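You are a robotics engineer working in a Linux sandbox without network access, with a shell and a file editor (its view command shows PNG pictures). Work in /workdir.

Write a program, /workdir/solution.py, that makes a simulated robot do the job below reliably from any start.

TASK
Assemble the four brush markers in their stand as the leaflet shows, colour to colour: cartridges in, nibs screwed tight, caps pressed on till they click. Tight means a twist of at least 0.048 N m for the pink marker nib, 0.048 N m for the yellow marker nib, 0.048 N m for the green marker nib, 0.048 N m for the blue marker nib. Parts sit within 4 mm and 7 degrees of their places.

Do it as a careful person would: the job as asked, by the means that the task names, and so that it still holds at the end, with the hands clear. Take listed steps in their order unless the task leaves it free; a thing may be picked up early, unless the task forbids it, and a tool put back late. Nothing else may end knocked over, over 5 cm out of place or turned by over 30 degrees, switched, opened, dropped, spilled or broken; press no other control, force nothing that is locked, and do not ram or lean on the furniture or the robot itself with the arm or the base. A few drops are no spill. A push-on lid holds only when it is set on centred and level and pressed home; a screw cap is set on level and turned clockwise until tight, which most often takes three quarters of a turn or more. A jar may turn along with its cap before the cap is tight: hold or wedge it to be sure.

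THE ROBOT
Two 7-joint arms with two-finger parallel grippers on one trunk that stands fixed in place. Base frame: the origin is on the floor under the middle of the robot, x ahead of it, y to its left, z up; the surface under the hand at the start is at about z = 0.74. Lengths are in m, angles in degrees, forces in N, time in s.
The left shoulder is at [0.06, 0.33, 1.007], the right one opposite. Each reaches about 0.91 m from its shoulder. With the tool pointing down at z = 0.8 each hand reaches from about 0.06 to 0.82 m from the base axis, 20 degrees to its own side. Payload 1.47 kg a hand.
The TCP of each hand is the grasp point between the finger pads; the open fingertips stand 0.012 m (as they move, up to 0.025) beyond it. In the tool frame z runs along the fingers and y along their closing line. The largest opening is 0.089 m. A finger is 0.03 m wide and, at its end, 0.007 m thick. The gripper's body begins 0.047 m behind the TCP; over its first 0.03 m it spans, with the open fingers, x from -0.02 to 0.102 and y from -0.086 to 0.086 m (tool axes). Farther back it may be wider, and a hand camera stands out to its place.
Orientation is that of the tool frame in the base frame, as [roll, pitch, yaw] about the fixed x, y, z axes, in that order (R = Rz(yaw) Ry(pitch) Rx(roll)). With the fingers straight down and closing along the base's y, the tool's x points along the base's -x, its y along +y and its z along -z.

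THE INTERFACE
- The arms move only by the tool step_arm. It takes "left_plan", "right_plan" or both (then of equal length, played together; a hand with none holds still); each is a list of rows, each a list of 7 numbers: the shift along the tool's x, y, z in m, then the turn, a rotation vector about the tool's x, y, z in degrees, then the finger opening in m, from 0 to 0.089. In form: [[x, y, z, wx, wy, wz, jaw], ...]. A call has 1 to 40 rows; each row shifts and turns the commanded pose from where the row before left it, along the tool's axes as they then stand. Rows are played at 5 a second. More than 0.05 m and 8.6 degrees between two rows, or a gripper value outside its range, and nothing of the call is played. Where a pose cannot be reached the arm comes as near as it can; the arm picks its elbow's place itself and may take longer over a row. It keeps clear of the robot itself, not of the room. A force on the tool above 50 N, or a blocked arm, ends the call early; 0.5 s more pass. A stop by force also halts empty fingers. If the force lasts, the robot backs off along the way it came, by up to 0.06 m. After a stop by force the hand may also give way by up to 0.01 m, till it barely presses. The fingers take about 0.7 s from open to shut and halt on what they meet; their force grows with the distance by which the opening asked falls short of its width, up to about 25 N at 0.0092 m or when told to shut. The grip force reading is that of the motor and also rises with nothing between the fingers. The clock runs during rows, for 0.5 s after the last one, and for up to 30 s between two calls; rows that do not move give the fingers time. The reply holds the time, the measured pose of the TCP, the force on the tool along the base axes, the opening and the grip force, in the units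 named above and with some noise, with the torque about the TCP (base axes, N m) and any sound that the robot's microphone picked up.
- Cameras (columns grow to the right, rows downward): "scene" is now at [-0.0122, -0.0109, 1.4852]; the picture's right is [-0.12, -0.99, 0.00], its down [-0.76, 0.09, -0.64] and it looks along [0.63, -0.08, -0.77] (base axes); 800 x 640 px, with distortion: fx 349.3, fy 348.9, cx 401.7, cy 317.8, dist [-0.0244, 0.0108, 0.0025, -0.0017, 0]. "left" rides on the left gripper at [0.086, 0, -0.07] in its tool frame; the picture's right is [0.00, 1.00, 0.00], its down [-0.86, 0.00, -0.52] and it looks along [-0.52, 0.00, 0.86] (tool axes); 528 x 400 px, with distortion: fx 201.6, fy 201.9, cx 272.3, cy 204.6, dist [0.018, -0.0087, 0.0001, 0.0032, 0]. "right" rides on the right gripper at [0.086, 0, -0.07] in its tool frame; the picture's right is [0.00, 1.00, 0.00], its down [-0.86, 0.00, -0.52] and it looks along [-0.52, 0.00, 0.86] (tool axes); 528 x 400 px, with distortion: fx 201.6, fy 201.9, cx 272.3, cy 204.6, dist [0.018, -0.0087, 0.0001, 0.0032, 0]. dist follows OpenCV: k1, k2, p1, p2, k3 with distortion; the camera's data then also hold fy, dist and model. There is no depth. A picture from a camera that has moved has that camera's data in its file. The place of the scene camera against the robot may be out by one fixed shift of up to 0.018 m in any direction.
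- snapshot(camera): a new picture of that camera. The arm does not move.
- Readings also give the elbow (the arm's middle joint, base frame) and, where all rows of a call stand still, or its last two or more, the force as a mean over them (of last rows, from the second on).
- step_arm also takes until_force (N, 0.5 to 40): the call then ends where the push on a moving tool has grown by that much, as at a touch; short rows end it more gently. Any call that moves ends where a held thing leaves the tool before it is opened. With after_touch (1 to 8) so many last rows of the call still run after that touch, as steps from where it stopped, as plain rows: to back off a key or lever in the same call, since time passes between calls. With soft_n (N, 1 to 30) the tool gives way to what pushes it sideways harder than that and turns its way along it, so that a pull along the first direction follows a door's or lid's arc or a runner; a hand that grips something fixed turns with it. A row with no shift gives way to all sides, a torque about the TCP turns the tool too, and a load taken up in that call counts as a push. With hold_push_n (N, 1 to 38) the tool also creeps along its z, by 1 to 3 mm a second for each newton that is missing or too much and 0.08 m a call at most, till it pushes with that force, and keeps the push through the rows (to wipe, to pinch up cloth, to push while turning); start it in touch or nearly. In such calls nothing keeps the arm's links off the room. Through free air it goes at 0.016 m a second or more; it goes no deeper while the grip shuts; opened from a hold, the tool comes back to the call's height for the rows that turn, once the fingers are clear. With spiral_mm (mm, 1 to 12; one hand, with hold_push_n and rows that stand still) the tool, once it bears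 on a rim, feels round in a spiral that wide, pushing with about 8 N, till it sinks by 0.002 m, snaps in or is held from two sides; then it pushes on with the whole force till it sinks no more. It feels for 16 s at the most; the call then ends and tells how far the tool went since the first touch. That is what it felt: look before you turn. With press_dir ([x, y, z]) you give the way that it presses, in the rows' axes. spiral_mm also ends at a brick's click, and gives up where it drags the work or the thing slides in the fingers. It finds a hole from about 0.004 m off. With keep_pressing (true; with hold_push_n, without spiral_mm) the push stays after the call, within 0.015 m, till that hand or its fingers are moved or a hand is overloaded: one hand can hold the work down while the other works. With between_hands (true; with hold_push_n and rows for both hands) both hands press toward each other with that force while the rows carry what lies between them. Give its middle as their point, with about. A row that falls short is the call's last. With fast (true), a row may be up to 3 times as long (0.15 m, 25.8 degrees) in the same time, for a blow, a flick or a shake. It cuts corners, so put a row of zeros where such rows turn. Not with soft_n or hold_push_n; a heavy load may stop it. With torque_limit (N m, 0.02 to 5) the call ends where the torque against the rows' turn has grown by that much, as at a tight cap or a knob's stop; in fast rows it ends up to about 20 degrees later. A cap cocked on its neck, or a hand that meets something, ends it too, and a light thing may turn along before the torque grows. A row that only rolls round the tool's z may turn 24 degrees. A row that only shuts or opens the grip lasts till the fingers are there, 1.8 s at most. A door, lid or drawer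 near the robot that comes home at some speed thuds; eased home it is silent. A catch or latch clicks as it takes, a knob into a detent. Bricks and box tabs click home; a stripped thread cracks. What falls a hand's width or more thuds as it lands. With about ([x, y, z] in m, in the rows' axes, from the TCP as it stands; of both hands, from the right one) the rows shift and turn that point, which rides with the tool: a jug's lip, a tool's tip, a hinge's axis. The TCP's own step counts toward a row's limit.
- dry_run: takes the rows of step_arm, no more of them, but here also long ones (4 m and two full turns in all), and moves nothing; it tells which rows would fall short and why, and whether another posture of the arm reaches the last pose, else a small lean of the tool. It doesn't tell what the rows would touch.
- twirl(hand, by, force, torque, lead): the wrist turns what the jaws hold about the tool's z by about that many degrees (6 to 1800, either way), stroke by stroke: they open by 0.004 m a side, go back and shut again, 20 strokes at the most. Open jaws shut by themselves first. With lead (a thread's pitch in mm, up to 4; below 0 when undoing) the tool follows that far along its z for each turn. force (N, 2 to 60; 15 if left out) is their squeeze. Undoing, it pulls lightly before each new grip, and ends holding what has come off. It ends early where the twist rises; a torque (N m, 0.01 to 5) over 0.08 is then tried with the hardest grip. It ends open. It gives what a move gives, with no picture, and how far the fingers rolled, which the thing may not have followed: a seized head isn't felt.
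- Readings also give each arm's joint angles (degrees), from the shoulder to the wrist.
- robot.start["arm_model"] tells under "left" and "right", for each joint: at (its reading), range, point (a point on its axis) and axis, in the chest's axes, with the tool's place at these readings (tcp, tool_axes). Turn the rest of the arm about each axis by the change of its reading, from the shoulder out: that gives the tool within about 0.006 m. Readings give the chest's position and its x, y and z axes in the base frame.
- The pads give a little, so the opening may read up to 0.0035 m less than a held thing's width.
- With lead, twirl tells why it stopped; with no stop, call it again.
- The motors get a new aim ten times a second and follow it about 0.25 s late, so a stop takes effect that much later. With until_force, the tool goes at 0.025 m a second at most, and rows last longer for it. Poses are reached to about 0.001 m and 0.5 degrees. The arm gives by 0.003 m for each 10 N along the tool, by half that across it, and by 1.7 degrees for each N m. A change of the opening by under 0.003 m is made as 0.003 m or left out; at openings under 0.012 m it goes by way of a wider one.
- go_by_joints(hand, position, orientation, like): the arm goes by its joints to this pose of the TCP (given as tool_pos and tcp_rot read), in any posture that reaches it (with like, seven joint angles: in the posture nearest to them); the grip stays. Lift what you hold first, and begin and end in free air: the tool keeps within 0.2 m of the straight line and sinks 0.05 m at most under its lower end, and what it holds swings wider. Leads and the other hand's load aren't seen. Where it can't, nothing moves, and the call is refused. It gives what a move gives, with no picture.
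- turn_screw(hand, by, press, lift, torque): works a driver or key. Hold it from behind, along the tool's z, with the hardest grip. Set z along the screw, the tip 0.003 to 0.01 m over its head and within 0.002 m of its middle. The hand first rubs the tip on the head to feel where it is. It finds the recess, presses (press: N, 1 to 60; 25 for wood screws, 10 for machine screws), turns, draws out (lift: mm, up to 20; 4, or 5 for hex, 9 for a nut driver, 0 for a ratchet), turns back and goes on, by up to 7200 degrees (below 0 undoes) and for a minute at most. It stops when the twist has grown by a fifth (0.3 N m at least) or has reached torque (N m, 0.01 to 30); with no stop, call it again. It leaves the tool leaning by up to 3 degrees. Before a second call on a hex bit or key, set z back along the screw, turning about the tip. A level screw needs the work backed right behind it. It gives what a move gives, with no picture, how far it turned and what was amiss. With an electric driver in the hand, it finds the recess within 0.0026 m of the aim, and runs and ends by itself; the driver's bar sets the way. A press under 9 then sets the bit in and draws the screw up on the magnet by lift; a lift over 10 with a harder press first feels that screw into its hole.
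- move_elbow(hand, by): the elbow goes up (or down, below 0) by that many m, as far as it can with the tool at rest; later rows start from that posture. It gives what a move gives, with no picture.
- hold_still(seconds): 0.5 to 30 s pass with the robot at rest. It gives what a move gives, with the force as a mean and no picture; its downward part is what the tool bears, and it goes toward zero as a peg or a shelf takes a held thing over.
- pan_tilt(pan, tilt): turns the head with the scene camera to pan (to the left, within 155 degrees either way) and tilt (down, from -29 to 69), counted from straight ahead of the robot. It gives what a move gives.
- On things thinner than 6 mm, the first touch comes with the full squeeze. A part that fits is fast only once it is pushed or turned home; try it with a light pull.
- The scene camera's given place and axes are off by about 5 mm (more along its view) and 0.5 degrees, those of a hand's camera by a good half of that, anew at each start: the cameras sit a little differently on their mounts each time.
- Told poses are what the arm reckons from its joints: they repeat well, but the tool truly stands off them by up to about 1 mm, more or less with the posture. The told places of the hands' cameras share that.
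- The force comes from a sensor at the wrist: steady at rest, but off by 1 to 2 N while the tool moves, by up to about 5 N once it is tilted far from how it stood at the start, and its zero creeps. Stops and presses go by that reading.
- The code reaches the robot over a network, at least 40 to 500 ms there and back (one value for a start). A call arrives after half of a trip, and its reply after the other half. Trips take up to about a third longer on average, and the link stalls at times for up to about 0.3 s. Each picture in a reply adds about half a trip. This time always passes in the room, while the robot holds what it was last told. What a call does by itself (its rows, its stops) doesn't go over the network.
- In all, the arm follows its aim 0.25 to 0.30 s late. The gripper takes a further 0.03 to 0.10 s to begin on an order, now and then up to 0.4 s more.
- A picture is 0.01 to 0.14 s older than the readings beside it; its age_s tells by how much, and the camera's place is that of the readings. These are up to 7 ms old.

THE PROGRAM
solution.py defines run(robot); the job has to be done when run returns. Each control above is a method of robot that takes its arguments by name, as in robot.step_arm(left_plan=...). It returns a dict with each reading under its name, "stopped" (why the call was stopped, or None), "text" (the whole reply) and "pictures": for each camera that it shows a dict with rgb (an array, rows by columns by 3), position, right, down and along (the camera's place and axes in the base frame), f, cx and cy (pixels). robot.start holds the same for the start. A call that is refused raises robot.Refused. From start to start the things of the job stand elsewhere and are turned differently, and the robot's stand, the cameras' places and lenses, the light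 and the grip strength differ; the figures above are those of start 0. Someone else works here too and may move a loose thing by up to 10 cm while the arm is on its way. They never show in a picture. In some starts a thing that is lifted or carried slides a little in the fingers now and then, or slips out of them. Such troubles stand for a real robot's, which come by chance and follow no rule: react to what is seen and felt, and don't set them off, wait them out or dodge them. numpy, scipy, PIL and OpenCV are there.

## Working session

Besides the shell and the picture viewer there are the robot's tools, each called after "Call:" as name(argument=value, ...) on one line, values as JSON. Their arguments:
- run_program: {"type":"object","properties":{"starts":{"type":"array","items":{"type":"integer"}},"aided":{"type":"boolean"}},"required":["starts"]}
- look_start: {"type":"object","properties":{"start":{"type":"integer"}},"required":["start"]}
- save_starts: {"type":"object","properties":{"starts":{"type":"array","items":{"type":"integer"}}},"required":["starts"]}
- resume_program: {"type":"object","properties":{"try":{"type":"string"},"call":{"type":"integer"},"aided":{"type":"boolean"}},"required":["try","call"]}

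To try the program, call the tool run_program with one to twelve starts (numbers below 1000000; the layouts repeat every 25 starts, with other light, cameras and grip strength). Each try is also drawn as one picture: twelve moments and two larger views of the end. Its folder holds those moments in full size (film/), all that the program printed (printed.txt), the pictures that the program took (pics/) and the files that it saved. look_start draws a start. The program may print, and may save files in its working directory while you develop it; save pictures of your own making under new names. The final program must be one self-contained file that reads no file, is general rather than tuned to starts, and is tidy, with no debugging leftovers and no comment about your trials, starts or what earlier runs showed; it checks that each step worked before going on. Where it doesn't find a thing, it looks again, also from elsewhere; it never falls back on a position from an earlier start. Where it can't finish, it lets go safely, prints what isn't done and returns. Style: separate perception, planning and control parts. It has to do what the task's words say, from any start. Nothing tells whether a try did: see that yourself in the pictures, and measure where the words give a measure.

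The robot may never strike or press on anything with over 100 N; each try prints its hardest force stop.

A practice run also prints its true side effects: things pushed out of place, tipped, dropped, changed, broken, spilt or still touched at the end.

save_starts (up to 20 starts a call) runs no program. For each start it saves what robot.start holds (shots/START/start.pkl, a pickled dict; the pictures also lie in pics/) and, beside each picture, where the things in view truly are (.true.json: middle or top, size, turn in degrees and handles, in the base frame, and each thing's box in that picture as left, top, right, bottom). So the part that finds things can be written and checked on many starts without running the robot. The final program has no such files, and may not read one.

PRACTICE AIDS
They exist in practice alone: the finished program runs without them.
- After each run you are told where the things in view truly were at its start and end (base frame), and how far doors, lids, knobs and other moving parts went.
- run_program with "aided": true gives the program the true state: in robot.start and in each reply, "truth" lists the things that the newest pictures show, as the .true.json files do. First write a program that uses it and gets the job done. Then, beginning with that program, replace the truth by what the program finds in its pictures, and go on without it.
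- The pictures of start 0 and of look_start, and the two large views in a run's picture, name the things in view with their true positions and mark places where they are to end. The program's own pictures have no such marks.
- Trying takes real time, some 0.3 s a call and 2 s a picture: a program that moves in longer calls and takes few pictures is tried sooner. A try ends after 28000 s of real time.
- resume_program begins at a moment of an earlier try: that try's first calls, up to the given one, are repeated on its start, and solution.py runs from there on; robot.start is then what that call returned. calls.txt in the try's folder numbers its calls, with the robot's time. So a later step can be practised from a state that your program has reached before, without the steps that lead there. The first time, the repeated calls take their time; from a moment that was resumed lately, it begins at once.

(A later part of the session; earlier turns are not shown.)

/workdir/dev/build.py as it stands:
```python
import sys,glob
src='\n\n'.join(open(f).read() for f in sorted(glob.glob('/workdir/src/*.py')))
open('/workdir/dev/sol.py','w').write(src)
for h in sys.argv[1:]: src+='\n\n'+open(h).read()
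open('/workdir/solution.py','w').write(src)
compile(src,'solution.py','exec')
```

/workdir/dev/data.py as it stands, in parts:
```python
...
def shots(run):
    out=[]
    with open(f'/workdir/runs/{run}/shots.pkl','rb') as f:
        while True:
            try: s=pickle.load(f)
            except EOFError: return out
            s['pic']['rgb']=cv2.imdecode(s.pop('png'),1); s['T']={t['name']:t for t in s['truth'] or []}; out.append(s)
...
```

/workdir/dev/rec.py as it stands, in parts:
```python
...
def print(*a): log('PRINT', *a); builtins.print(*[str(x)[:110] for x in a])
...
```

```bash
cd /workdir && sed -n 340,660p src/20_perception.py; python3 dev/build.py dev/rec.py
```

```text
    quality: float      # up to 1: the share of it that has its colour, less that of its surroundings
    seen: float         # the share of it that is in view


def compare(views, part, sunk=0.0):
    """Draw the part as each view would show it, and compare that with the pictures."""
    slices, sums = list(slices_of(part, sunk)), np.zeros(5)
    for view in views:
        level = (view.origin - part.foot) @ part.axis
        hulls = [(view.project(corners), painted)
                 for corners, _, painted in sorted(slices, key=lambda piece: -abs(piece[1] - level))]
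        every = np.vstack([pixels for pixels, _ in hulls])
        corner, size = np.floor(every.min(axis=0)) - 5, np.int32(np.ptp(every, axis=0)) + 12
        canvas = np.zeros((3 * size[1], 3 * size[0], 2), np.uint8)
        for pixels, painted in hulls:
            cv2.fillConvexPoly(canvas, cv2.convexHull(np.int32((pixels - corner) * 24 + 8)), (255 * painted, 255), shift=3)
        coloured, covered = np.moveaxis(cv2.resize(canvas, tuple(size), interpolation=cv2.INTER_AREA) / 255, -1, 0)
        window = np.float32([[1, 0, -corner[0]], [0, 1, -corner[1]]])
        own, seen = (cv2.warpAffine(image, window, tuple(size), flags=cv2.INTER_NEAREST)
                     for image in (paint(view, part.colour), view.clear))
        gap = cv2.distanceTransform(np.uint8(covered < 0.5), cv2.DIST_L2, 3)
        around = (gap > 2) & (gap < 4.5)
        sums += [np.sum(x) for x in (coloured, coloured * seen, coloured * seen * own, around * seen, around * seen * own)]
    area, shown, agreed, ring, spilt = sums
    return Sighting(part, 2 * agreed - shown, agreed / max(shown, 1) - spilt / max(ring, 1), shown / max(area, 1))


def measure_part(views, guess, spread, sunk=0.0, reaches=(5, 3, 2, 2), across=UP):
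    """Refine a part's pose. The spread's z is along the part and its x as near as can be to `across`."""
    axes = frame(guess.axis, across + np.array([1e-3, 0, 0]))
    pose = fit_outline(views, PartBody(guess.kind, guess.colour, sunk), make_pose(guess.middle, axes), spread, reaches).pose
    return compare(views, replace(guess, foot=pose[:3, 3] - pose[:3, 2] * guess.kind.length / 2, axis=pose[:3, 2]), sunk)


def sunk_length(kind, axis):
    return SOCKET_DEPTH if kind in (BARREL, CARTRIDGE) and axis[2] > 0.9 else 0.0


def guesses(views, view, pixels, kind, colour):
    """The poses, lying or standing, that best explain a patch of pixels in a view."""
    pixels = pixels[np.linspace(0, len(pixels) - 1, min(len(pixels), 70)).astype(int)].astype(float)
    families = [(heading(np.arange(0, 360, 15)), LYING_LEVELS + kind.radius),
                (UP[None], STANDING_LEVELS + kind.length / 2), (-UP[None], STANDING_LEVELS + kind.length / 2)]
    for directions, heights in families:
        middles = np.vstack([view.on_plane(pixels, TABLE_Z + height) for height in heights])
        middles, axes = np.repeat(middles, len(directions), axis=0), np.tile(directions, (len(middles), 1))
        inside, outside = PartBody(kind, colour, sunk_length(kind, axes[0])).agreement(views, middles, axes)
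        score = inside - 0.7 * outside
        for _ in range(2 if len(directions) > 1 else 1):
            best = np.argmax(score)
            if score[best] > 0.45:
                yield Part(kind, colour, middles[best] - axes[best] * kind.length / 2, axes[best])
            score[(axes @ axes[best] > 0.7) & (np.linalg.norm(middles - middles[best], axis=1) < 20 * MM)] = 0


def overlap(a, b):
    """Whether two parts would have to share the same space."""
    points = a.at(np.linspace(0.15, 0.85, 7) * a.kind.length)
    return min(solid.distance(points).min() for solid in b.solids()) < 0


def settle_guess(views, guess):
    """The best sighting near a guess. A cap is also tried end for end, and shifted by the width of its ring."""
    def measured(part, reaches):
        spread = [6, 6, 6, 12, 2, 1] if part.is_lying else [6, 6, 6, 0.3, 0.3, 1]
        return measure_part(views, part, spread, sunk_length(part.kind, part.axis), reaches)

    first = measured(guess, (6, 4, 3, 2))
    if guess.kind is not CAP or first.quality < 0.6:
        return first
    part = first.part
    sight = unit(part.middle - np.mean([view.origin for view in views], axis=0))
    variants = [replace(part, foot=part.middle + sight * depth + part.axis * (shift - way * CAP.length / 2), axis=way * part.axis)
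                for way in (1, -1) for shift in np.arange(-6, 7, 2) * MM for depth in np.arange(-10, 11, 5) * MM]
    best = max(variants, key=lambda variant: compare(views, variant).gain)
    return max(first, measured(best, (2, 1.5, 1.5)), key=lambda sighting: sighting.gain)


def find_parts(views, colour, kinds, is_plausible):
    """The loose parts of a colour that two or more views show, one of each kind at most."""
    sightings = []
    for view in views:
        unexplained = (paint(view, colour) > 0.5) & (view.clear > 0)
        for sighting in sightings:
            if sighting.quality > 0.85:
                unexplained &= ~part_mask(view, sighting.part, 2)
        closed = cv2.morphologyEx(np.uint8(unexplained), cv2.MORPH_CLOSE, np.ones((5, 5), np.uint8))
        for pixels in blobs(closed, 50):
            if is_plausible(view.on_plane(pixels.mean(axis=0), TABLE_Z + 20 * MM)[0]):
                sightings += [settle_guess(views, guess) for kind in kinds
                              for guess in guesses(views, view, pixels, kind, colour)]
    chosen = []
    for sighting in sorted(sightings, key=lambda s: -s.gain):
        part = sighting.part
        if (sighting.quality > 0.65 and sighting.seen > 0.8 and part.lowest > TABLE_Z - 5 * MM
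                and not any(o.part.kind is part.kind or overlap(o.part, part) or overlap(part, o.part) for o in chosen)):
            chosen.append(sighting)
    return chosen


# --- The table from the head's camera ----------------------------------------

SURFACE_REDNESS = {"table": (-0.24, -0.075), "pale": (-0.075, 0.08), "wood": (0.05, 0.4)}
CELL = 4 * MM
WORK_AREA = np.array([[0.2, -0.8], [1.1, 0.8]])


def surface(view, name):
    """For each pixel, from 0 to 1, how surely it shows that surface."""
    if name not in view.maps:
        low, high = SURFACE_REDNESS[name]
        view.maps[name] = np.clip(0.5 + np.minimum(view.redness - low, high - view.redness) / 0.05, 0, 1)
    return view.maps[name]


def placements(view, name, height, inside, outside, yaws):
    """Level poses, best first, at which one rectangle (x0, x1, y0, y1) shows a surface and others the table."""
    cells = np.stack(np.meshgrid(*(np.arange(a, b, CELL) for a, b in WORK_AREA.T), [height], indexing="ij"), -1)[:, :, 0]
    own, table = (sample(surface(view, key), view.project(cells)) for key in (name, "table"))
    ticks = np.arange(-60, 61) * CELL
    offsets = np.stack(np.meshgrid(ticks, ticks, indexing="ij"), -1)

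    def share(image, rectangles, yaw):
        x, y = np.moveaxis(offsets @ turn(UP * yaw)[:2, :2], -1, 0)
        masks = [(x >= x0) & (x <= x1) & (y >= y0) & (y <= y1) for x0, x1, y0, y1 in rectangles]
        return cv2.filter2D(image, -1, np.float32(np.mean([m / m.sum() for m in masks], axis=0)),
                            borderType=cv2.BORDER_CONSTANT)

    scores = np.array([share(own, [inside], yaw) + share(table, outside, yaw) for yaw in yaws]) / 2
    while scores.max() > 0.55:
        k, row, column = np.unravel_index(np.argmax(scores), scores.shape)
        yield make_pose(cells[row, column], turn(UP * yaws[k]))
        scores[:, np.linalg.norm(cells - cells[row, column], axis=-1) < 0.2] = 0


def slab_placements(view, name, size, height):
    x, y = np.asarray(size[:2]) / 2
    near, far = 6 * MM, 22 * MM + height - TABLE_Z
    rim = [(x + near, x + far, -y, y), (-x - far, -x - near, -y, y), (-x, x, y + near, y + far), (-x, x, -y - far, -y - near)]
    return placements(view, name, height, (-x, x, -y, y), rim, np.arange(-90, 90, 4))


def fit_slab(views, size, pose, reaches):
    return fit_outline(views, OnTable(slab(size).skin(1.0)), pose, [15, 15, 0.01, 0.01, 0.01, 4], reaches)


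def find_stand(view):
    """The stand, with the order of the colours read from its labels; or None."""
    patch = np.array([(x, y, 0) for x in (-10, 0, 10) for y in (-3, 0, 3)]) * MM
    for rough in slab_placements(view, "wood", STAND_SIZE, STAND_TOP):
        fitted = fit_slab([view], STAND_SIZE, rough, (6, 4, 2, 2)).pose
        for pose in (fitted, fitted @ make_pose(np.zeros(3), turn(UP * 180))):
            pixels = view.project(transform(pose, LABELS[:, None] + patch))
            shares = np.array([sample(paint(view, colour), pixels).mean(axis=1) for colour in COLOURS])
            order = max(itertools.permutations(range(4)), key=lambda order: shares[order, range(4)].sum())
            if np.sort(shares[order, range(4)])[1] > 0.3:
                return Stand(pose, tuple(COLOURS[k] for k in order))
    return None


def find_boards(view):
    """The boards; the one with studs shows them as dark dots."""
    light = view.rgb.max(axis=2)
    dots = 1 - ndimage.minimum_filter(light, 7) / (cv2.medianBlur(np.uint8(light.clip(0, 255)), 15) + 1.0)
    boards = []
    for rough in itertools.islice(slab_placements(view, "pale", BOARD_SIZE, STUD_BOARD_TOP), 2):
        board = refined_board([view], Board(rough, True), (6, 4, 2, 2))
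        pixels = view.project(transform(board.pose, STUDS))
        coloured = np.max([sample(cv2.dilate(paint(view, c), np.ones((7, 7))), pixels) for c in COLOURS], axis=0)
        if np.sum((sample(dots, pixels) > 0.25) & (coloured < 0.3)) < 2:
            raised = shifted(board.pose, (SOCKET_BOARD_TOP - STUD_BOARD_TOP) * UP)
            board = refined_board([view], Board(raised, False), (6, 4, 2, 2))
        boards.append(board)
    return boards


def refined_board(views, board, reaches):
    fit = fit_slab(views, board.size, board.pose, reaches)
    return replace(board, pose=fit.pose) if fit.support > 0.4 and fit.found > 60 else board


def find_leaflet(view):
    """A box that begins at the leaflet's leaning face and takes in all that is behind it; or None."""
    y, lean = LEAFLET_WIDTH / 2, make_pose(np.zeros(3), turn([0, LEAFLET_LEAN, 0]))
    face = transform(lean, np.array([(0, side * y, z) for side in (-1, 1) for z in (0, LEAFLET_SLANT)]))
    rim = [(-0.02, -0.004, -y, y), (0, 0.05, y + 0.01, y + 0.05), (0, 0.05, -y - 0.05, -y - 0.01)]
    for rough in placements(view, "pale", TABLE_Z, (0.004, 0.03, -y, y), rim, np.arange(-40, 41, 4)):
        fit = fit_outline([view], OnTable(face), rough, [15, 15, 0.01, 0.01, 0.01, 4], (6, 4, 2, 2))
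        if fit.support > 0.25:
            return Box.between([0, -y, -0.1], [0.25, y, LEAFLET_SLANT]).placed(fit.pose @ lean)
    return None


def blank_out_fixtures(view, world):
    """Take the leaflet's prints, the labels and the markers in the stand out of a view's colours."""
    face = world.leaflet.half * [[-1, side, height] for side in (-1, 1) for height in (-0.45, 1)] if world.leaflet else None
    prints = hull_mask(view, [] if face is None else [transform(world.leaflet.pose, face)], 2)
    patch = np.array([(x, y, 0) for x in (-25, 25) for y in (-11, 11)]) * MM
    for colour, label in zip(world.stand.order, LABELS):
        pieces = [transform(world.stand.pose, label + patch)]
        if world.progress[colour]:
            pieces += [corners for corners, _, _ in slices_of(world.marker(colour))]
        paint(view, colour)[prints | hull_mask(view, pieces, 4)] = 0


def find_spots(view, world):
    """The patches of the parts' colours on the table and on the boards."""
    blank_out_fixtures(view, world)
    light = view.rgb.mean(axis=2)
    lit = light > 0.4 * np.percentile(light, 75)
    ground = np.float32(lit) * np.maximum(surface(view, "table"), surface(view, "pale"))
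    ground[hull_mask(view, [world.stand.solid().skin(1.0)], 0)] = 1
    spots = []
    for colour in COLOURS:
        for pixels in blobs(cv2.morphologyEx(np.uint8(paint(view, colour) > 0.35), cv2.MORPH_CLOSE, np.ones((7, 3))), 8):
            middle = pixels.mean(axis=0)
            around = middle + circle(1.0)[:, :2] * (np.ptp(pixels, axis=0) / 2 + 5)
            level = world.level_at(view.on_plane(middle, SOCKET_BOARD_TOP + 20 * MM))
            height = 70 * MM if abs(level - SOCKET_BOARD_TOP) < MM else 25 * MM
            place = view.on_plane(middle, level + height / 2)[0]
            if sample(ground, around).mean() > 0.5 and np.all((WORK_AREA[0] < place[:2]) & (place[:2] < WORK_AREA[1])):
                spots.append(Spot(colour, place, Rod(place - UP * height / 2, place + UP * height / 2, 18 * MM)))
    return spots


# --- Close looks with a hand's camera ----------------------------------------

LOOK_RADIUS = 0.085     # how far from the place looked at a pair of views shows all


def measure_stand(views, stand):
    """The stand's pose from its outline and then from its holes; or None."""
    rough = fit_slab(views, STAND_SIZE, stand.pose, (24, 12, 6, 3))
    fit = fit_outline(views, Holes(HOLES), rough.pose, [5, 5, 0.05, 0.01, 0.01, 2], (5, 3, 2, 2))
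    best = fit if fit.support > 0.5 else rough if rough.support > 0.4 else None
    return best and replace(stand, pose=best.pose)


def rested(part, world):
    """A lying part that seems to rest on the ground, set exactly on it."""
    gap = part.lowest - world.level_at(part.at(np.linspace(0.2, 0.8, 3) * part.kind.shank))
    return part.moved(-UP * gap) if abs(part.tilt - 90) < 5 and abs(gap) < 5 * MM else part


def note_parts(views, place, world):
    """Bring what is known of the loose parts round a place up to date; gives the parts that were seen well."""
    def is_near(point, reach=LOOK_RADIUS):
        return np.linalg.norm((point - place)[:2]) < reach

    world.boards = [refined_board(views, board, (10, 6, 3, 2)) for board in world.boards]
    world.loose = {key: part for key, part in world.loose.items() if not is_near(part.middle)}
    world.spots = [spot for spot in world.spots if not is_near(spot.place)]
    for view in views:
        blank_out_fixtures(view, world)
    found = []
    for colour in COLOURS:
        sightings = find_parts(views, colour, world.loose_kinds(colour), lambda point: is_near(point, 1.4 * LOOK_RADIUS))
        parts = [rested(s.part, world) for s in sightings if s.seen > 0.9 and is_near(s.part.middle, 1.2 * LOOK_RADIUS)]
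        world.loose.update({(part.kind, colour): part for part in parts})
        found += parts
        rest = (paint(views[0], colour) > 0.5) & (views[0].clear > 0)
        for part in [s.part for s in sightings] + [p for p in world.loose.values() if p.colour == colour]:
            rest &= ~part_mask(views[0], part, 5)
        for pixels in blobs(rest, 60):
            level = world.level_at(views[0].on_plane(pixels.mean(axis=0), STUD_BOARD_TOP + 10 * MM))
            (x, y), size, angle = cv2.minAreaRect(np.float32(views[0].on_plane(pixels, level + 10 * MM)[:, :2]))
            middle = np.array([x, y, level + 10 * MM])
            if is_near(middle):
                world.spots.append(Spot(colour, middle, Box(make_pose(middle, turn(UP * angle)), [*size, 22 * MM])))
    return found


def measure_again(view, part, sunk):
    """A part from one close view. Its height is taken as known; None if it isn't there."""
    spread = [0.1, 4, 4, 4, 0.2, 1] if part.is_lying else [4, 4, 0.1, 0.1, 0.1, 1]
    sighting = measure_part([view], part, spread, sunk, (8, 5, 3, 2, 2))
    close = np.linalg.norm(sighting.part.middle - part.middle) < 7 * MM
    return sighting.part if close and sighting.quality > 0.55 and sighting.seen > 0.4 else None


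def measure_load(views, load):
    """The part in the fingers, from views given in the tool frame; None if it is not seen there."""
    side = np.array([0.0, 1.0, 0.0])
    kept = measure_part(views, load, [1, 1.5, 3, 0.4, 0.5, 1], reaches=(5, 3, 2, 2), across=side)
    slides = np.array(list(itertools.product(np.arange(-24, 25, 4) * MM, np.arange(-12, 13, 4) * MM, np.arange(-40, 41, 8))))
    axes = np.array([turn(side * angle) @ load.axis for angle in slides[:, 2]])
    middles = load.middle + slides[:, :1] * axes + slides[:, 1:2] * np.cross(axes, side)
    inside, outside = PartBody(load.kind, load.colour).agreement(views, middles, axes)
    starts = [replace(load, foot=middles[k] - axes[k] * load.kind.length / 2, axis=axes[k]) for k in np.argsort(outside - inside)[:6]]
    slid = max((measure_part(views, start, [1, 5, 5, 8, 0.5, 1], reaches=(6, 4, 3, 2, 2), across=side)
                for start in [kept.part] + starts), key=lambda sighting: sighting.gain)
    best = slid if slid.gain > kept.gain + 0.04 * abs(slid.gain) else kept
    return best.part if best.quality > 0.55 else None


def measure_marker(views, marker):
    """The sighting of a marker that stands in its hole, where it may lean a little."""
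    return measure_part(views, marker, [3, 3, 0.4, 0.4, 0.4, 1], HOLE_DEPTH, (7, 5, 3, 2, 2))


def measure_aim(views, world, step, colour):
    """The point on which a step's part has to be centred; None if its hole or its marker isn't there."""
    if step is SET_BARREL:
        hole = make_pose(world.stand.hole(colour))
        fit = fit_outline(views, Holes([np.zeros(3)]), hole, [4, 4, 0.3, 0.01, 0.01, 0.01], (6, 4, 2, 2))
        return fit.pose[:3, 3] if fit.support > 0.5 and fit.found > 20 else None
    sighting = measure_marker(views, world.marker(colour))
    return sighting.part.at(step.narrows) if sighting.quality > 0.55 and sighting.seen > 0.3 else None


def steps_seen(views, world, colour):
    """How many steps the marker of a colour looks to have been through."""
    sightings = [measure_marker(views, world.marker(colour, steps + 1)) for steps in range(len(STEPS))]
    best = max(sightings, key=lambda sighting: sighting.gain)
    return sightings.index(best) + 1 if best.quality > 0.55 else 0
```

Call:
run_program(starts=[0,2], aided=true)

```text
start 0: the program ran to its end; ended at 153 s after 137 calls; force stops 0; side effects: mr barrel pink is still touched; picture: runs/014_start0/film.png
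truly, at the start (base frame, m): marker stand middle [0.522, -0.08, 0.759], turned -96.0 degrees; pink marker barrel middle [0.608, 0.285, 0.785], turned -90.0 degrees; pink ink cartridge middle [0.493, 0.225, 0.775], turned -90.0 degrees; yellow marker barrel middle [0.608, 0.165, 0.785], turned -90.0 degrees; yellow ink cartridge middle [0.493, 0.285, 0.775], turned -90.0 degrees; green marker barrel middle [0.608, 0.345, 0.785], turned -90.0 degrees; green ink cartridge middle [0.493, 0.165, 0.775], turned -90.0 degrees; blue marker barrel middle [0.608, 0.225, 0.785], turned -90.0 degrees; blue ink cartridge middle [0.493, 0.345, 0.775], turned -90.0 degrees; pink marker nib middle [0.64, -0.439, 0.759], turned 115.0 degrees; pink marker cap middle [0.54, -0.454, 0.759], turned 120.0 degrees; yellow marker nib middle [0.688, -0.333, 0.759], turned 179.0 degrees; yellow marker cap middle [0.667, -0.275, 0.759], turned -84.0 degrees; green marker nib middle [0.468, -0.378, 0.759], turned -82.0 degrees; green marker cap middle [0.565, -0.346, 0.759], turned -170.0 degrees; blue marker nib middle [0.566, -0.28, 0.759], turned -29.0 degrees
truly, at the end (base frame, m): marker stand middle [0.522, -0.08, 0.759], turned -96.0 degrees; pink marker barrel middle [0.331, 0.519, 1.009], turned -70.0 degrees; pink ink cartridge middle [0.493, 0.225, 0.775], turned -90.0 degrees; yellow marker barrel middle [0.608, 0.165, 0.785], turned -90.0 degrees; yellow ink cartridge middle [0.493, 0.285, 0.775], turned -90.0 degrees; green marker barrel middle [0.608, 0.345, 0.785], turned -90.0 degrees; green ink cartridge middle [0.493, 0.165, 0.775], turned -90.0 degrees; blue marker barrel middle [0.608, 0.225, 0.785], turned -90.0 degrees; blue ink cartridge middle [0.493, 0.345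, 0.775], turned -90.0 degrees; pink marker nib middle [0.64, -0.439, 0.759], turned 115.0 degrees; pink marker cap middle [0.54, -0.454, 0.759], turned 120.0 degrees; yellow marker nib middle [0.688, -0.333, 0.759], turned 179.0 degrees; yellow marker cap middle [0.667, -0.275, 0.759], turned -84.0 degrees; green marker nib middle [0.468, -0.378, 0.759], turned -82.0 degrees; green marker cap middle [0.565, -0.346, 0.759], turned -170.0 degrees; blue marker nib middle [0.566, -0.28, 0.759], turned -29.0 degrees
Setback at 'barrel in the stand', pink: the pink barrel does not go in.
Setback at 'barrel in the stand', yellow: no free way for the left arm.
Setback at 'barrel in the stand', yellow: no free way for the left arm.
Setback at 'barrel in the stand', yellow: no free way for the left arm.
Setback at 'barrel in the stand', yellow: no free way for the left arm.
Setback at 'barrel in the stand', yellow: no free way for the left arm.
Setback at 'barrel in the stand', yellow: no free way for the left arm.
While clearing the hands: no free way for the left arm.
Not done: pink: barrel in the stand; pink: cartridge in; pink: nib set on; pink: nib screwed tight; pink: cap

start 2: the program ran to its end; ended at 196 s after 137 calls; force stops 0; side effects: mr barrel pink is still touched; picture: runs/014_start2/film.png
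truly, at the start (base frame, m): marker stand middle [0.554, -0.057, 0.759], turned -88.0 degrees; pink marker barrel middle [0.608, 0.285, 0.785], turned -90.0 degrees; pink ink cartridge middle [0.493, 0.225, 0.775], turned -90.0 degrees; yellow marker barrel middle [0.608, 0.165, 0.785], turned -90.0 degrees; yellow ink cartridge middle [0.493, 0.285, 0.775], turned -90.0 degrees; green marker barrel middle [0.608, 0.345, 0.785], turned -90.0 degrees; green ink cartridge middle [0.493, 0.165, 0.775], turned -90.0 degrees; blue marker barrel middle [0.608, 0.225, 0.785], turned -90.0 degrees; blue ink cartridge middle [0.493, 0.345, 0.775], turned -90.0 degrees; pink marker nib middle [0.437, -0.457, 0.759], turned 49.0 degrees; pink marker cap middle [0.533, -0.431, 0.759], turned 59.0 degrees; yellow marker nib middle [0.649, -0.359, 0.759], turned -157.0 degrees; yellow marker cap middle [0.484, -0.473, 0.759], turned 174.0 degrees; green marker nib middle [0.605, -0.384, 0.759], turned -154.0 degrees; green marker cap middle [0.518, -0.296, 0.759], turned 45.0 degrees; blue marker nib middle [0.49, -0.432, 0.759], turned -137.0 degrees
truly, at the end (base frame, m): marker stand middle [0.554, -0.057, 0.759], turned -88.0 degrees; pink marker barrel middle [0.33, 0.519, 1.008], turned -70.0 degrees; pink ink cartridge middle [0.493, 0.225, 0.775], turned -90.0 degrees; yellow marker barrel middle [0.608, 0.165, 0.785], turned -90.0 degrees; yellow ink cartridge middle [0.493, 0.285, 0.775], turned -90.0 degrees; green marker barrel middle [0.608, 0.345, 0.785], turned -90.0 degrees; green ink cartridge middle [0.493, 0.165, 0.775], turned -90.0 degrees; blue marker barrel middle [0.608, 0.225, 0.785], turned -90.0 degrees; blue ink cartridge middle [0.493,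 0.345, 0.775], turned -90.0 degrees; pink marker nib middle [0.437, -0.457, 0.759], turned 49.0 degrees; pink marker cap middle [0.533, -0.431, 0.759], turned 59.0 degrees; yellow marker nib middle [0.649, -0.359, 0.759], turned -157.0 degrees; yellow marker cap middle [0.484, -0.473, 0.759], turned 174.0 degrees; green marker nib middle [0.605, -0.384, 0.759], turned -154.0 degrees; green marker cap middle [0.518, -0.296, 0.759], turned 45.0 degrees; blue marker nib middle [0.49, -0.432, 0.759], turned -137.0 degrees
Setback at 'barrel in the stand', pink: the pink barrel does not go in.
Setback at 'barrel in the stand', yellow: no free way for the left arm.
Setback at 'barrel in the stand', yellow: no free way for the left arm.
Setback at 'barrel in the stand', yellow: no free way for the left arm.
Setback at 'barrel in the stand', yellow: no free way for the left arm.
Setback at 'barrel in the stand', yellow: no free way for the left arm.
Setback at 'barrel in the stand', yellow: no free way for the left arm.
While clearing the hands: no free way for the left arm.
Not done: pink: barrel in the stand; pink: cartridge in; pink: nib set on; pink: nib screwed tight; pink: cap
```

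```bash
cd /workdir && cut -c1-260 runs/014_start0/log.txt | sed -n 1,110p
```

```text
> withdraw 
> survey 
  #1    3.3 go l n0 [ 329.5  520.3 1029.9] q [-39 -38   1 142   4  66 -19] F [0.4, 0.1, 0.1] T [-0.02, 0.05, 0.0] w 0.0889 dq 2  
  #2    6.8 go r n0 [ 329.5 -519.8 1030.2] q [-16 -40 -17 142 -10  67  -7] F [0.1, 0.0, 0.1] T [0.0, 0.01, 0.01] w 0.0889 dq 0  
  #3    7.9 pa r n0 [ 329.6 -519.8 1030.3] q [-16 -40 -17 142 -10  67  -7] F [0.1, 0.0, 0.2] T [0.0, 0.01, 0.01] w 0.0889   
   shot 0 scene survey
> calibrate  right
  #5   10.7 go r n0 [445.2 -85.3 883.1] q [ 16  -6  17 145  -2  22   8] F [0.3, 0.1, 0.2] T [-0.01, 0.04, 0.02] w 0.0889 dq 2  
  #6   11.7 st r n2 [446.1 -85.9 882.8] q [ 16  -6  16 145  -1  21   7] F [-0.1, 0.1, 0.3] T [-0.03, 0.0, 0.01] w 0.0889   
   shot 1 right calibrate
  #8   13.1 st r n3 [ 482.  -157.6  883.4] q [ 14  -6   8 145   7  22 -11] F [-0.2, -0.1, 0.1] T [-0.01, -0.02, 0.01] w 0.0889   
  #9   14.1 st r n2 [ 481.8 -157.3  883.4] q [ 14  -6   9 145   6  22 -10] F [-0.2, 0.1, 0.1] T [-0.03, -0.02, 0.01] w 0.0889   
   shot 2 right calibrate
= measure_stand <stand [521.31 -78.96 778.  ] -96.3 [0.522, -0.08, 0.759]> 0.0s
> calibrate  left
  #11   16.0 go r n0 [ 329.8 -520.2 1030. ] q [-18 -39 -15 142  -8  66  -8] F [0.2, 0.2, 0.3] T [-0.03, 0.03, 0.01] w 0.0889 dq 1  
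  #12   17.9 go l n0 [500.6  -6.7 882.7] q [  5  13  32 124 -12  26   4] F [0.1, -0.6, 0.5] T [0.1, 0.03, 0.01] w 0.0889 dq 0  
  #13   18.9 st l n2 [501.5  -6.7 882.6] q [  5  14  32 124 -12  26   4] F [-0.1, -0.2, 0.4] T [0.04, 0.0, 0.01] w 0.0889   
   shot 3 left calibrate
  #15   20.3 st l n3 [448.1 -65.8 884. ] q [ 14  13  32 124 -18  27  18] F [0.1, -0.2, 0.3] T [0.04, 0.02, 0.01] w 0.0889   
  #16   21.4 st l n2 [447.8 -66.1 884.2] q [ 14  13  32 124 -18  26  18] F [0.1, -0.2, 0.3] T [0.04, 0.02, 0.01] w 0.0889   
   shot 4 left calibrate
= measure_stand <stand [521.67 -78.79 777.98] -96.3 [0.522, -0.08, 0.759]> 0.0s
> add_part  barrel in the stand pink
> look_for  barrel pink [603.6 298.  795. ] 
  #18   24.9 go l n0 [497.7 344.8 886.1] q [-35  -4  16 148 -96 -14  78] F [0.3, -0.4, 0.2] T [0.05, 0.07, 0.05] w 0.0889 dq 5  
  #19   26.0 st l n2 [497.5 344.3 886. ] q [-35  -4  16 147 -97 -14  79] F [0.6, -0.4, 0.4] T [0.05, 0.1, 0.04] w 0.0889   
   shot 5 left look_for
  #21   28.2 st l n3 [494.2 265.1 886.1] q [-24  -8  19 151 -83  -7  78] F [0.7, -0.5, 0.9] T [0.06, 0.14, 0.04] w 0.0889   
  #22   30.0 st l n2 [493.8 265.1 886. ] q [-24  -8  19 151 -83  -7  78] F [0.5, -0.6, 0.5] T [0.07, 0.11, 0.05] w 0.0889   
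   shot 6 left look_for
= note_parts [<pink barrel [607.1 285.4 784.9] tilt 0.0 az 85 err [-0.9  0.4 -0.1]>, <green barrel [607.1 345.4 784.6] tilt 0.0 az -22 err [-0.9  0.4 -0.4]>, <blue barrel [607.4 225.4 785. ] tilt 0.1 az 75 err [-0.6  0.4  0. ]>] 1.9s
= fetching <reach cost 0.7 tilt 35 xaz 0 jaw 34 q [ 21  22 -18 140 -11 -16  18] th 35 contact 35 foot [-28.   0.  54.]> 0.4s
> pick  left <pink barrel [607.1 285.4 784.9] tilt 0.0 az 85 err [-0.9  0.4 -0.1]>
  #24   33.6 st l n1 [492.5 265.1 885.8] q [-24  -8  19 152 -83  -7  78] F [0.6, -0.5, 0.6] T [0.06, 0.13, 0.04] w 0.0333   
  #25   35.9 go l n0 [598.6 285.5 904.1] q [ 25   4 -22 140 -14   1  17] F [0.6, -0.3, 0.6] T [0.04, 0.12, 0.03] w 0.0333 dq 1  
  #26   38.5 st l n10f [598.2 285.7 856.2] q [ 24  12 -21 141 -12  -7  18] F [0.6, -0.5, 0.5] T [0.05, 0.12, 0.05] w 0.0333   
  #27   39.5 st l n2 [598.2 285.7 856.4] q [ 24  12 -21 141 -12  -7  18] F [0.6, -0.4, 0.5] T [0.05, 0.12, 0.04] w 0.0333   
   shot 7 left pick
= measure_again <pink barrel [607.2 286.3 784.9] tilt 0.0 az 83 err [-0.8  1.3 -0.1]> 0.0s
  #29   40.7 st l n2f [598.2 285.4 850.4] q [ 25  13 -22 141 -13  -8  18] F [0.6, -0.6, 0.4] T [0.06, 0.11, 0.06] w 0.0333   
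  #30   43.0 st l n8f [598.9 286.5 811.2] q [ 21  20 -18 140 -12 -15  19] F [0.5, -0.6, 0.6] T [0.07, 0.12, 0.06] w 0.0333   
  #31   44.0 st l n2f [598.7 286.5 804.1] q [ 21  22 -18 140 -12 -16  19] F [0.6, -0.6, 0.5] T [0.07, 0.12, 0.06] w 0.0333   
  #32   45.0 st l n2 [598.7 286.6 804.3] q [ 21  22 -18 140 -12 -16  19] F [0.5, -0.5, 0.5] T [0.07, 0.1, 0.05] w 0.0333   
  #33   46.3 st l n1 [598.7 286.4 804.5] q [ 21  22 -18 140 -12 -16  19] F [0.6, -0.8, 0.8] T [0.06, 0.1, 0.05] w 0.0195   
  #34   47.3 st l n2 [598.7 286.4 804.5] q [ 21  22 -18 140 -12 -16  19] F [0.7, -0.9, 0.9] T [0.05, 0.09, 0.05] w 0.0195   
  #35   48.5 st l n3 [598.6 286.6 823.9] q [ 21  18 -18 140 -12 -13  18] F [0.5, -0.6, 0.1] T [0.08, 0.09, 0.06] w 0.0195   
  #36   50.0 st l n4 [598.1 287.3 904.4] q [ 25   4 -22 140 -14   1  17] F [0.4, 0.1, 0.3] T [0.0, 0.1, -0.02] w 0.0195   
  #37   51.1 st l n2 [598.  287.2 904.3] q [ 25   4 -22 140 -14   1  17] F [0.7, -0.6, 0.2] T [0.07, 0.12, 0.05] w 0.0195   
   shot 8 left pick
= load d [ 0.2 -0.  -0.3] turned 0.4 err [-0.1  0.3  0.7] tilt 0.4 true tilt 0 0.0s
> take_aim  left barrel in the stand
  #39   52.6 go l n0 [518.7 169.8 920.2] q [ 41  -8 -26 148 -40   5  37] F [0.0, -0.9, 0.3] T [0.12, 0.05, 0.08] w 0.0195 dq 3  
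  #40   53.9 go l n0 [532.2  20.2 852.2] q [ 43  16 -13 135 -23  -7  25] F [0.3, -0.8, 0.4] T [0.12, 0.09, 0.05] w 0.0195 dq 6  
  #41   55.1 st l n2 [528.8  74.6 852.6] q [ 26  12  -3 141 -27 -10  21] F [0.2, -0.5, 0.4] T [0.1, 0.07, 0.04] w 0.0195   
  #42   56.1 st l n2 [528.9  73.8 852.4] q [ 26  12  -3 141 -27 -10  21] F [0.1, -0.8, 0.3] T [0.13, 0.05, 0.06] w 0.0195   
   shot 9 left take_aim
  #44   57.6 st l n3 [484.7  -4.4 851.8] q [ 70  14 -33 140 -14  -8  25] F [0.3, -0.9, 0.3] T [0.12, 0.07, 0.05] w 0.0195   
  #45   58.7 st l n2 [484.3  -4.1 851.8] q [ 70  14 -33 140 -14  -8  25] F [0.1, -0.6, 0.2] T [0.1, 0.05, 0.04] w 0.0195   
   shot 10 left take_aim
= load d [ 0.   0.  -0.5] turned 0.1 err [-0.   0.6  0.7] tilt 0.4 true tilt 0 0.1s
= measure_aim [540.1  15.6 777.9] 0.0s
  #47   60.2 st l n2 [532.2  19.1 851.5] q [ 44  16 -13 136 -17  -7  20] F [0.1, -0.7, 0.3] T [0.1, 0.06, 0.05] w 0.0195   
  #48   61.3 st l n2f [532.2  21.  845.9] q [ 44  17 -13 136 -17  -8  20] F [0.1, -0.6, 0.3] T [0.1, 0.05, 0.05] w 0.0195   
  #49   62.3 st l n2 [532.2  20.8 846.1] q [ 44  17 -13 136 -17  -8  20] F [0.0, -0.7, 0.4] T [0.11, 0.05, 0.06] w 0.0195   
   shot 11 left take_aim
= load d [-6.2  0.  -5.6] turned 6.4 err [-3.1  2.3  1.7] tilt 6.4 true tilt 1 0.0s
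  #51   63.5 st l n2f [533.8  19.4 840.5] q [ 53  21 -22 138 -13 -21  19] F [0.1, -0.8, 0.3] T [0.13, 0.07, 0.07] w 0.0195   
  #52   64.4 st l n1f [533.4  19.1 837.8] q [ 53  22 -22 138 -13 -21  19] F [0.2, -0.8, 0.5] T [0.13, 0.09, 0.06] w 0.0195   
  #53   65.5 st l n7f [533.4  19.3 836.7] q [ 53  22 -22 138 -13 -21  19] F [-0.3, -0.5, 1.5] T [0.14, 0.1, 0.06] w 0.0195  stopped in row 2 (left hand): TOUCH;e row's l 
  #54   66.6 st l n16f [533.3  19.4 836.7] q [ 53  22 -22 138 -13 -21  19] F [0.1, -0.8, 1.0] T [0.14, 0.08, 0.07] w 0.0195  stopped in row 3 (left hand): TOUCH;e row's l 
  #55   67.5 st l n1 [534.4  18.1 838.8] q [ 55  22 -23 138 -11 -21  18] F [0.1, -0.9, 0.5] T [0.13, 0.08, 0.08] w 0.0195   
  #56   68.3 st l n1f [535.3  19.2 839.7] q [ 52  21 -22 138 -13 -21  19] F [-0.2, -0.9, 0.3] T [0.12, 0.04, 0.08] w 0.0195   
  #57   69.1 st l n1f [535.3  18.9 838.5] q [ 52  22 -22 138 -13 -21  19] F [0.1, -0.8, 0.5] T [0.12, 0.07, 0.06] w 0.0195   
  #58   70.2 st l n7f [535.1  19.3 836.8] q [ 52  22 -22 138 -13 -21  19] F [-0.3, -0.5, 1.4] T [0.12, 0.06, 0.06] w 0.0195  stopped in row 2 (left hand): TOUCH;e row's l 
  #59   71.3 st l n16f [535.   19.3 836.8] q [ 52  22 -22 138 -13 -21  19] F [-0.2, -0.5, 1.2] T [0.11, 0.05, 0.06] w 0.0195  stopped in row 3 (left hand): TOUCH;e row's l 
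  #60   72.2 st l n1 [535.   19.5 839.1] q [ 54  22 -23 138 -12 -21  18] F [0.0, -0.8, 0.4] T [0.13, 0.05, 0.08] w 0.0195   
  #61   73.0 st l n1f [535.   19.3 839.7] q [ 53  21 -22 138 -12 -20  18] F [0.2, -0.8, 0.4] T [0.12, 0.08, 0.06] w 0.0195   
  #62   73.8 st l n1f [533.5  20.4 838.4] q [ 52  21 -22 139 -13 -21  18] F [0.2, -0.8, 0.5] T [0.13, 0.1, 0.06] w 0.0195   
  #63   74.9 st l n7f [533.6  20.5 836.7] q [ 52  22 -22 139 -13 -21  18] F [-0.2, -0.6, 1.1] T [0.14, 0.08, 0.07] w 0.0195  stopped in row 2 (left hand): TOUCH;e row's l 
  #64   76.2 st l n16f [533.4  20.6 836.7] q [ 52  22 -22 139 -12 -21  18] F [-0.5, -0.5, 1.7] T [0.13, 0.08, 0.07] w 0.0195  stopped in row 3 (left hand): TOUCH;e row's l 
  #65   77.0 st l n1 [534.8  21.3 839. ] q [ 53  22 -22 139 -12 -22  18] F [0.1, -0.6, 0.3] T [0.11, 0.07, 0.05] w 0.0195   
  #66   77.8 st l n1f [533.   19.3 839.5] q [ 52  21 -22 139 -12 -21  18] F [0.0, -0.8, 0.3] T [0.13, 0.06, 0.07] w 0.0195   
  #67   78.7 st l n1f [533.3  20.2 838. ] q [ 52  21 -22 139 -12 -21  18] F [0.0, -0.9, 0.4] T [0.14, 0.07, 0.07] w 0.0195   
  #68   79.7 st l n7f [533.4  20.1 836.8] q [ 52  22 -22 139 -12 -21  18] F [-0.4, -0.6, 1.2] T [0.13, 0.06, 0.08] w 0.0195  stopped in row 2 (left hand): TOUCH;e row's l 
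  #69   81.0 st l n16f [533.3  20.3 836.8] q [ 52  22 -22 139 -12 -21  18] F [-0.3, -0.6, 1.0] T [0.12, 0.04, 0.07] w 0.0195  stopped in row 3 (left hand): TOUCH;e row's l 
  #70   81.8 st l n1 [533.3  20.4 839. ] q [ 54  22 -23 139 -10 -21  17] F [0.1, -0.8, 0.4] T [0.12, 0.07, 0.06] w 0.0195   
  #71   82.6 st l n1f [532.1  18.8 839.7] q [ 53  21 -22 139 -12 -21  18] F [-0.1, -0.7, 0.2] T [0.11, 0.05, 0.07] w 0.0195   
  #72   83.5 st l n1f [533.4  19.  838.4] q [ 52  21 -22 138 -12 -21  18] F [0.5, -1.0, 0.1] T [0.12, 0.09, 0.06] w 0.0195   
  #73   84.5 st l n7f [533.5  19.3 836.9] q [ 52  22 -21 138 -12 -21  18] F [-0.3, -0.5, 0.9] T [0.12, 0.07, 0.06] w 0.0195  stopped in row 2 (left hand): TOUCH;e row's l 
  #74   85.7 st l n16f [533.4  19.2 836.9] q [ 52  22 -21 138 -12 -21  18] F [0.1, -0.7, 0.8] T [0.11, 0.06, 0.06] w 0.0195  stopped in row 3 (left hand): TOUCH;e row's l 
  #75   86.5 st l n1 [532.1  19.1 839.1] q [ 53  21 -22 139 -12 -21  18] F [0.3, -0.7, 0.4] T [0.12, 0.09, 0.05] w 0.0195   
  #76   87.3 st l n1f [533.4  18.4 839.2] q [ 54  22 -22 139 -11 -22  17] F [0.0, -0.8, 0.3] T [0.12, 0.05, 0.07] w 0.0195   
  #77   88.1 st l n1f [533.  18. 839.] q [ 53  21 -22 138 -12 -21  18] F [0.0, -0.7, 0.3] T [0.12, 0.05, 0.06] w 0.0195   
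  #78   89.2 st l n7f [532.9  17.5 837.2] q [ 53  22 -22 138 -11 -21  18] F [-0.1, -0.4, 1.1] T [0.09, 0.05, 0.05] w 0.0195  stopped in row 2 (left hand): TOUCH;e row's l 
  #79   90.5 st l n16f [532.9  17.6 837.1] q [ 53  22 -22 138 -11 -21  18] F [-0.1, -0.5, 1.4] T [0.11, 0.04, 0.07] w 0.0195  stopped in row 3 (left hand): TOUCH;e row's l 
  #80   91.3 st l n1 [532.8  17.6 839.1] q [ 53  21 -22 138 -11 -21  18] F [-0.1, -0.8, 0.3] T [0.12, 0.03, 0.07] w 0.0195   
  #81   92.3 st l n1f [535.2  18.5 840.4] q [ 54  21 -22 138 -10 -20  17] F [-0.1, -0.7, -0.1] T [0.09, 0.0, 0.06] w 0.0195   
  #82   93.1 st l n1f [534.1  18.7 837.6] q [ 52  22 -21 138 -12 -21  18] F [0.0, -0.8, 0.3] T [0.12, 0.05, 0.07] w 0.0195   
  #83   94.2 st l n7f [534.2  17.7 836.9] q [ 52  22 -21 138 -11 -21  18] F [-0.2, -0.4, 1.4] T [0.13, 0.06, 0.06] w 0.0195  stopped in row 2 (left hand): TOUCH;e row's l 
  #84   95.5 st l n16f [534.2  17.9 836.9] q [ 52  22 -21 138 -11 -21  17] F [-0.2, -0.6, 1.4] T [0.13, 0.05, 0.08] w 0.0195  stopped in row 3 (left hand): TOUCH;e row's l 
  #85   96.3 st l n1 [534.1  17.9 839. ] q [ 52  21 -21 138 -11 -21  17] F [-0.1, -0.7, 0.3] T [0.11, 0.03, 0.07] w 0.0195   
  #86   97.2 st l n1f [537.4  18.3 840.2] q [ 51  22 -20 138 -12 -20  18] F [0.0, -0.8, 0.4] T [0.11, 0.06, 0.06] w 0.0195   
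  #87   98.0 st l n1f [536.2  19.7 837.8] q [ 52  22 -21 138 -11 -22  17] F [0.1, -0.7, 0.2] T [0.11, 0.04, 0.06] w 0.0195   
  #88   99.0 st l n7f [536.5  19.5 837. ] q [ 52  22 -21 138 -11 -22  17] F [0.0, -0.8, 0.4] T [0.12, 0.05, 0.07] w 0.0195  stopped in row 2 (left hand): TOUCH;e row's l 
  #89  100.2 st l n16f [536.3  19.5 837. ] q [ 52  22 -21 138 -11 -22  17] F [-0.2, -0.8, 0.9] T [0.11, 0.05, 0.07] w 0.0195  stopped in row 3 (left hand): TOUCH;e row's l 
  #90  101.1 st l n1 [536.3  19.6 839. ] q [ 52  21 -21 138 -11 -20  17] F [0.0, -0.6, 0.3] T [0.11, 0.06, 0.05] w 0.0195   
  #91  101.9 st l n1f [535.   20.5 840.3] q [ 51  21 -21 138 -12 -21  17] F [-0.1, -0.7, 0.4] T [0.12, 0.05, 0.06] w 0.0195   
  #92  102.8 st l n1f [536.4  20.7 838. ] q [ 52  22 -21 138 -11 -21  17] F [0.1, -0.8, 0.2] T [0.12, 0.05, 0.07] w 0.0195   
  #93  103.8 st l n7f [536.2  20.1 837.2] q [ 52  22 -21 138 -11 -21  17] F [-0.6, -0.8, 1.2] T [0.11, 0.03, 0.07] w 0.0195  stopped in row 2 (left hand): TOUCH;e row's l 
```

```bash
cd /workdir && cat dev/data.py dev/o1.py | head -80; python3 - <<'E'
import sys; sys.path.insert(0,'dev')
from data import *
S=shots('014_start0')
print(len(S))
import cv2, numpy as np
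ims=[cv2.imdecode(S[k]['png'],1) for k in (7,8,9,10,11)]
ims=[cv2.resize(i[100:400,110:430],None,fx=1.6,fy=1.6,interpolation=cv2.INTER_CUBIC) for i in ims]
ims.append(ims[0]*0)
m=np.vstack([np.hstack(ims[:3]),np.hstack(ims[3:])])
cv2.imwrite('dev/m.png',m[:,:,::-1])
E
```

```text
import pickle,cv2,numpy as np,glob
from PIL import Image
def shots(run):
    out=[]
    with open(f'/workdir/runs/{run}/shots.pkl','rb') as f:
        while True:
            try: s=pickle.load(f)
            except EOFError: return out
            s['pic']['rgb']=cv2.imdecode(s.pop('png'),1); s['T']={t['name']:t for t in s['truth'] or []}; out.append(s)
def mont(ims,cols=3,scale=1,out='/workdir/dev/m.png'):
    ims=[cv2.resize(m,None,fx=scale,fy=scale,interpolation=cv2.INTER_CUBIC if scale>1 else cv2.INTER_AREA) if scale!=1 else m for m in ims]
    w=max(m.shape[1] for m in ims);h=max(m.shape[0] for m in ims)
    W=np.zeros((h*((len(ims)+cols-1)//cols),w*cols,3),np.uint8)
    for i,m in enumerate(ims): W[(i//cols)*h:(i//cols)*h+m.shape[0],(i%cols)*w:(i%cols)*w+m.shape[1]]=m if m.ndim==3 else m[...,None]
    Image.fromarray(W).save(out)
if __name__=='__main__':
    import sys
    S=shots(sys.argv[1]); mont([S[int(i)]['pic']['rgb'] for i in sys.argv[4:]],int(sys.argv[2]),float(sys.argv[3]))
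from tp import *
def crop(v,parts,c,R=45,K=5,pts=True):
    u=v.project(np.array(c)); x0,y0=int(u[0]-R),int(u[1]-R)
    M=np.float32([[K,0,-K*x0+(K-1)/2],[0,K,-K*y0+(K-1)/2]])
    im=cv2.warpAffine(np.clip(v.rgb,0,255).astype(np.uint8),M,(2*R*K,2*R*K),flags=cv2.INTER_CUBIC)
    if pts:
      for p in parts:
        for w in v.project(outline(v,[c for c,_,_ in slices_of(p)],3)[0]): cv2.circle(im,tuple((M@[*w,1]).round().astype(int)),1,(255,255,255),-1)
        tow=unit(v.origin-p.middle); side=unit(tow-p.axis*(tow@p.axis))
        for s in p.kind.bands.ravel(): cv2.circle(im,tuple((M@[*v.project(p.at(s)+side*p.kind.radius_at(s)),1]).round().astype(int)),2,(255,0,0),-1)
    return im
def true_standing(T,c,kind):
    t=T[f"{c} {'ink' if kind is CARTRIDGE else 'marker'} {kind.name}"]
    return Part(kind,c,np.array(t['centre'])-UP*kind.length/2,UP)
if __name__=='__main__':
    S=views_of(shots(sys.argv[1])); T={}
    for s in S: T.update(s['T'])
    print(T['pink marker barrel'],T['pink ink cartridge'])
    b=[s for s in S if s['tag']=='barrels'][0]; c=[s for s in S if s['tag']=='carts'][0]
    ims=[crop(b['view'],[true_standing(T,k,BARREL)],true_standing(T,k,BARREL).middle,45,4) for k in COLOURS]
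    ims+=[crop(c['view'],[true_standing(T,k,CARTRIDGE)],true_standing(T,k,CARTRIDGE).middle,36,5) for k in COLOURS]
    mont(ims,4)
12Traceback (most recent call last):
  File "<stdin>", line 6, in <module>
KeyError: 'png'
```

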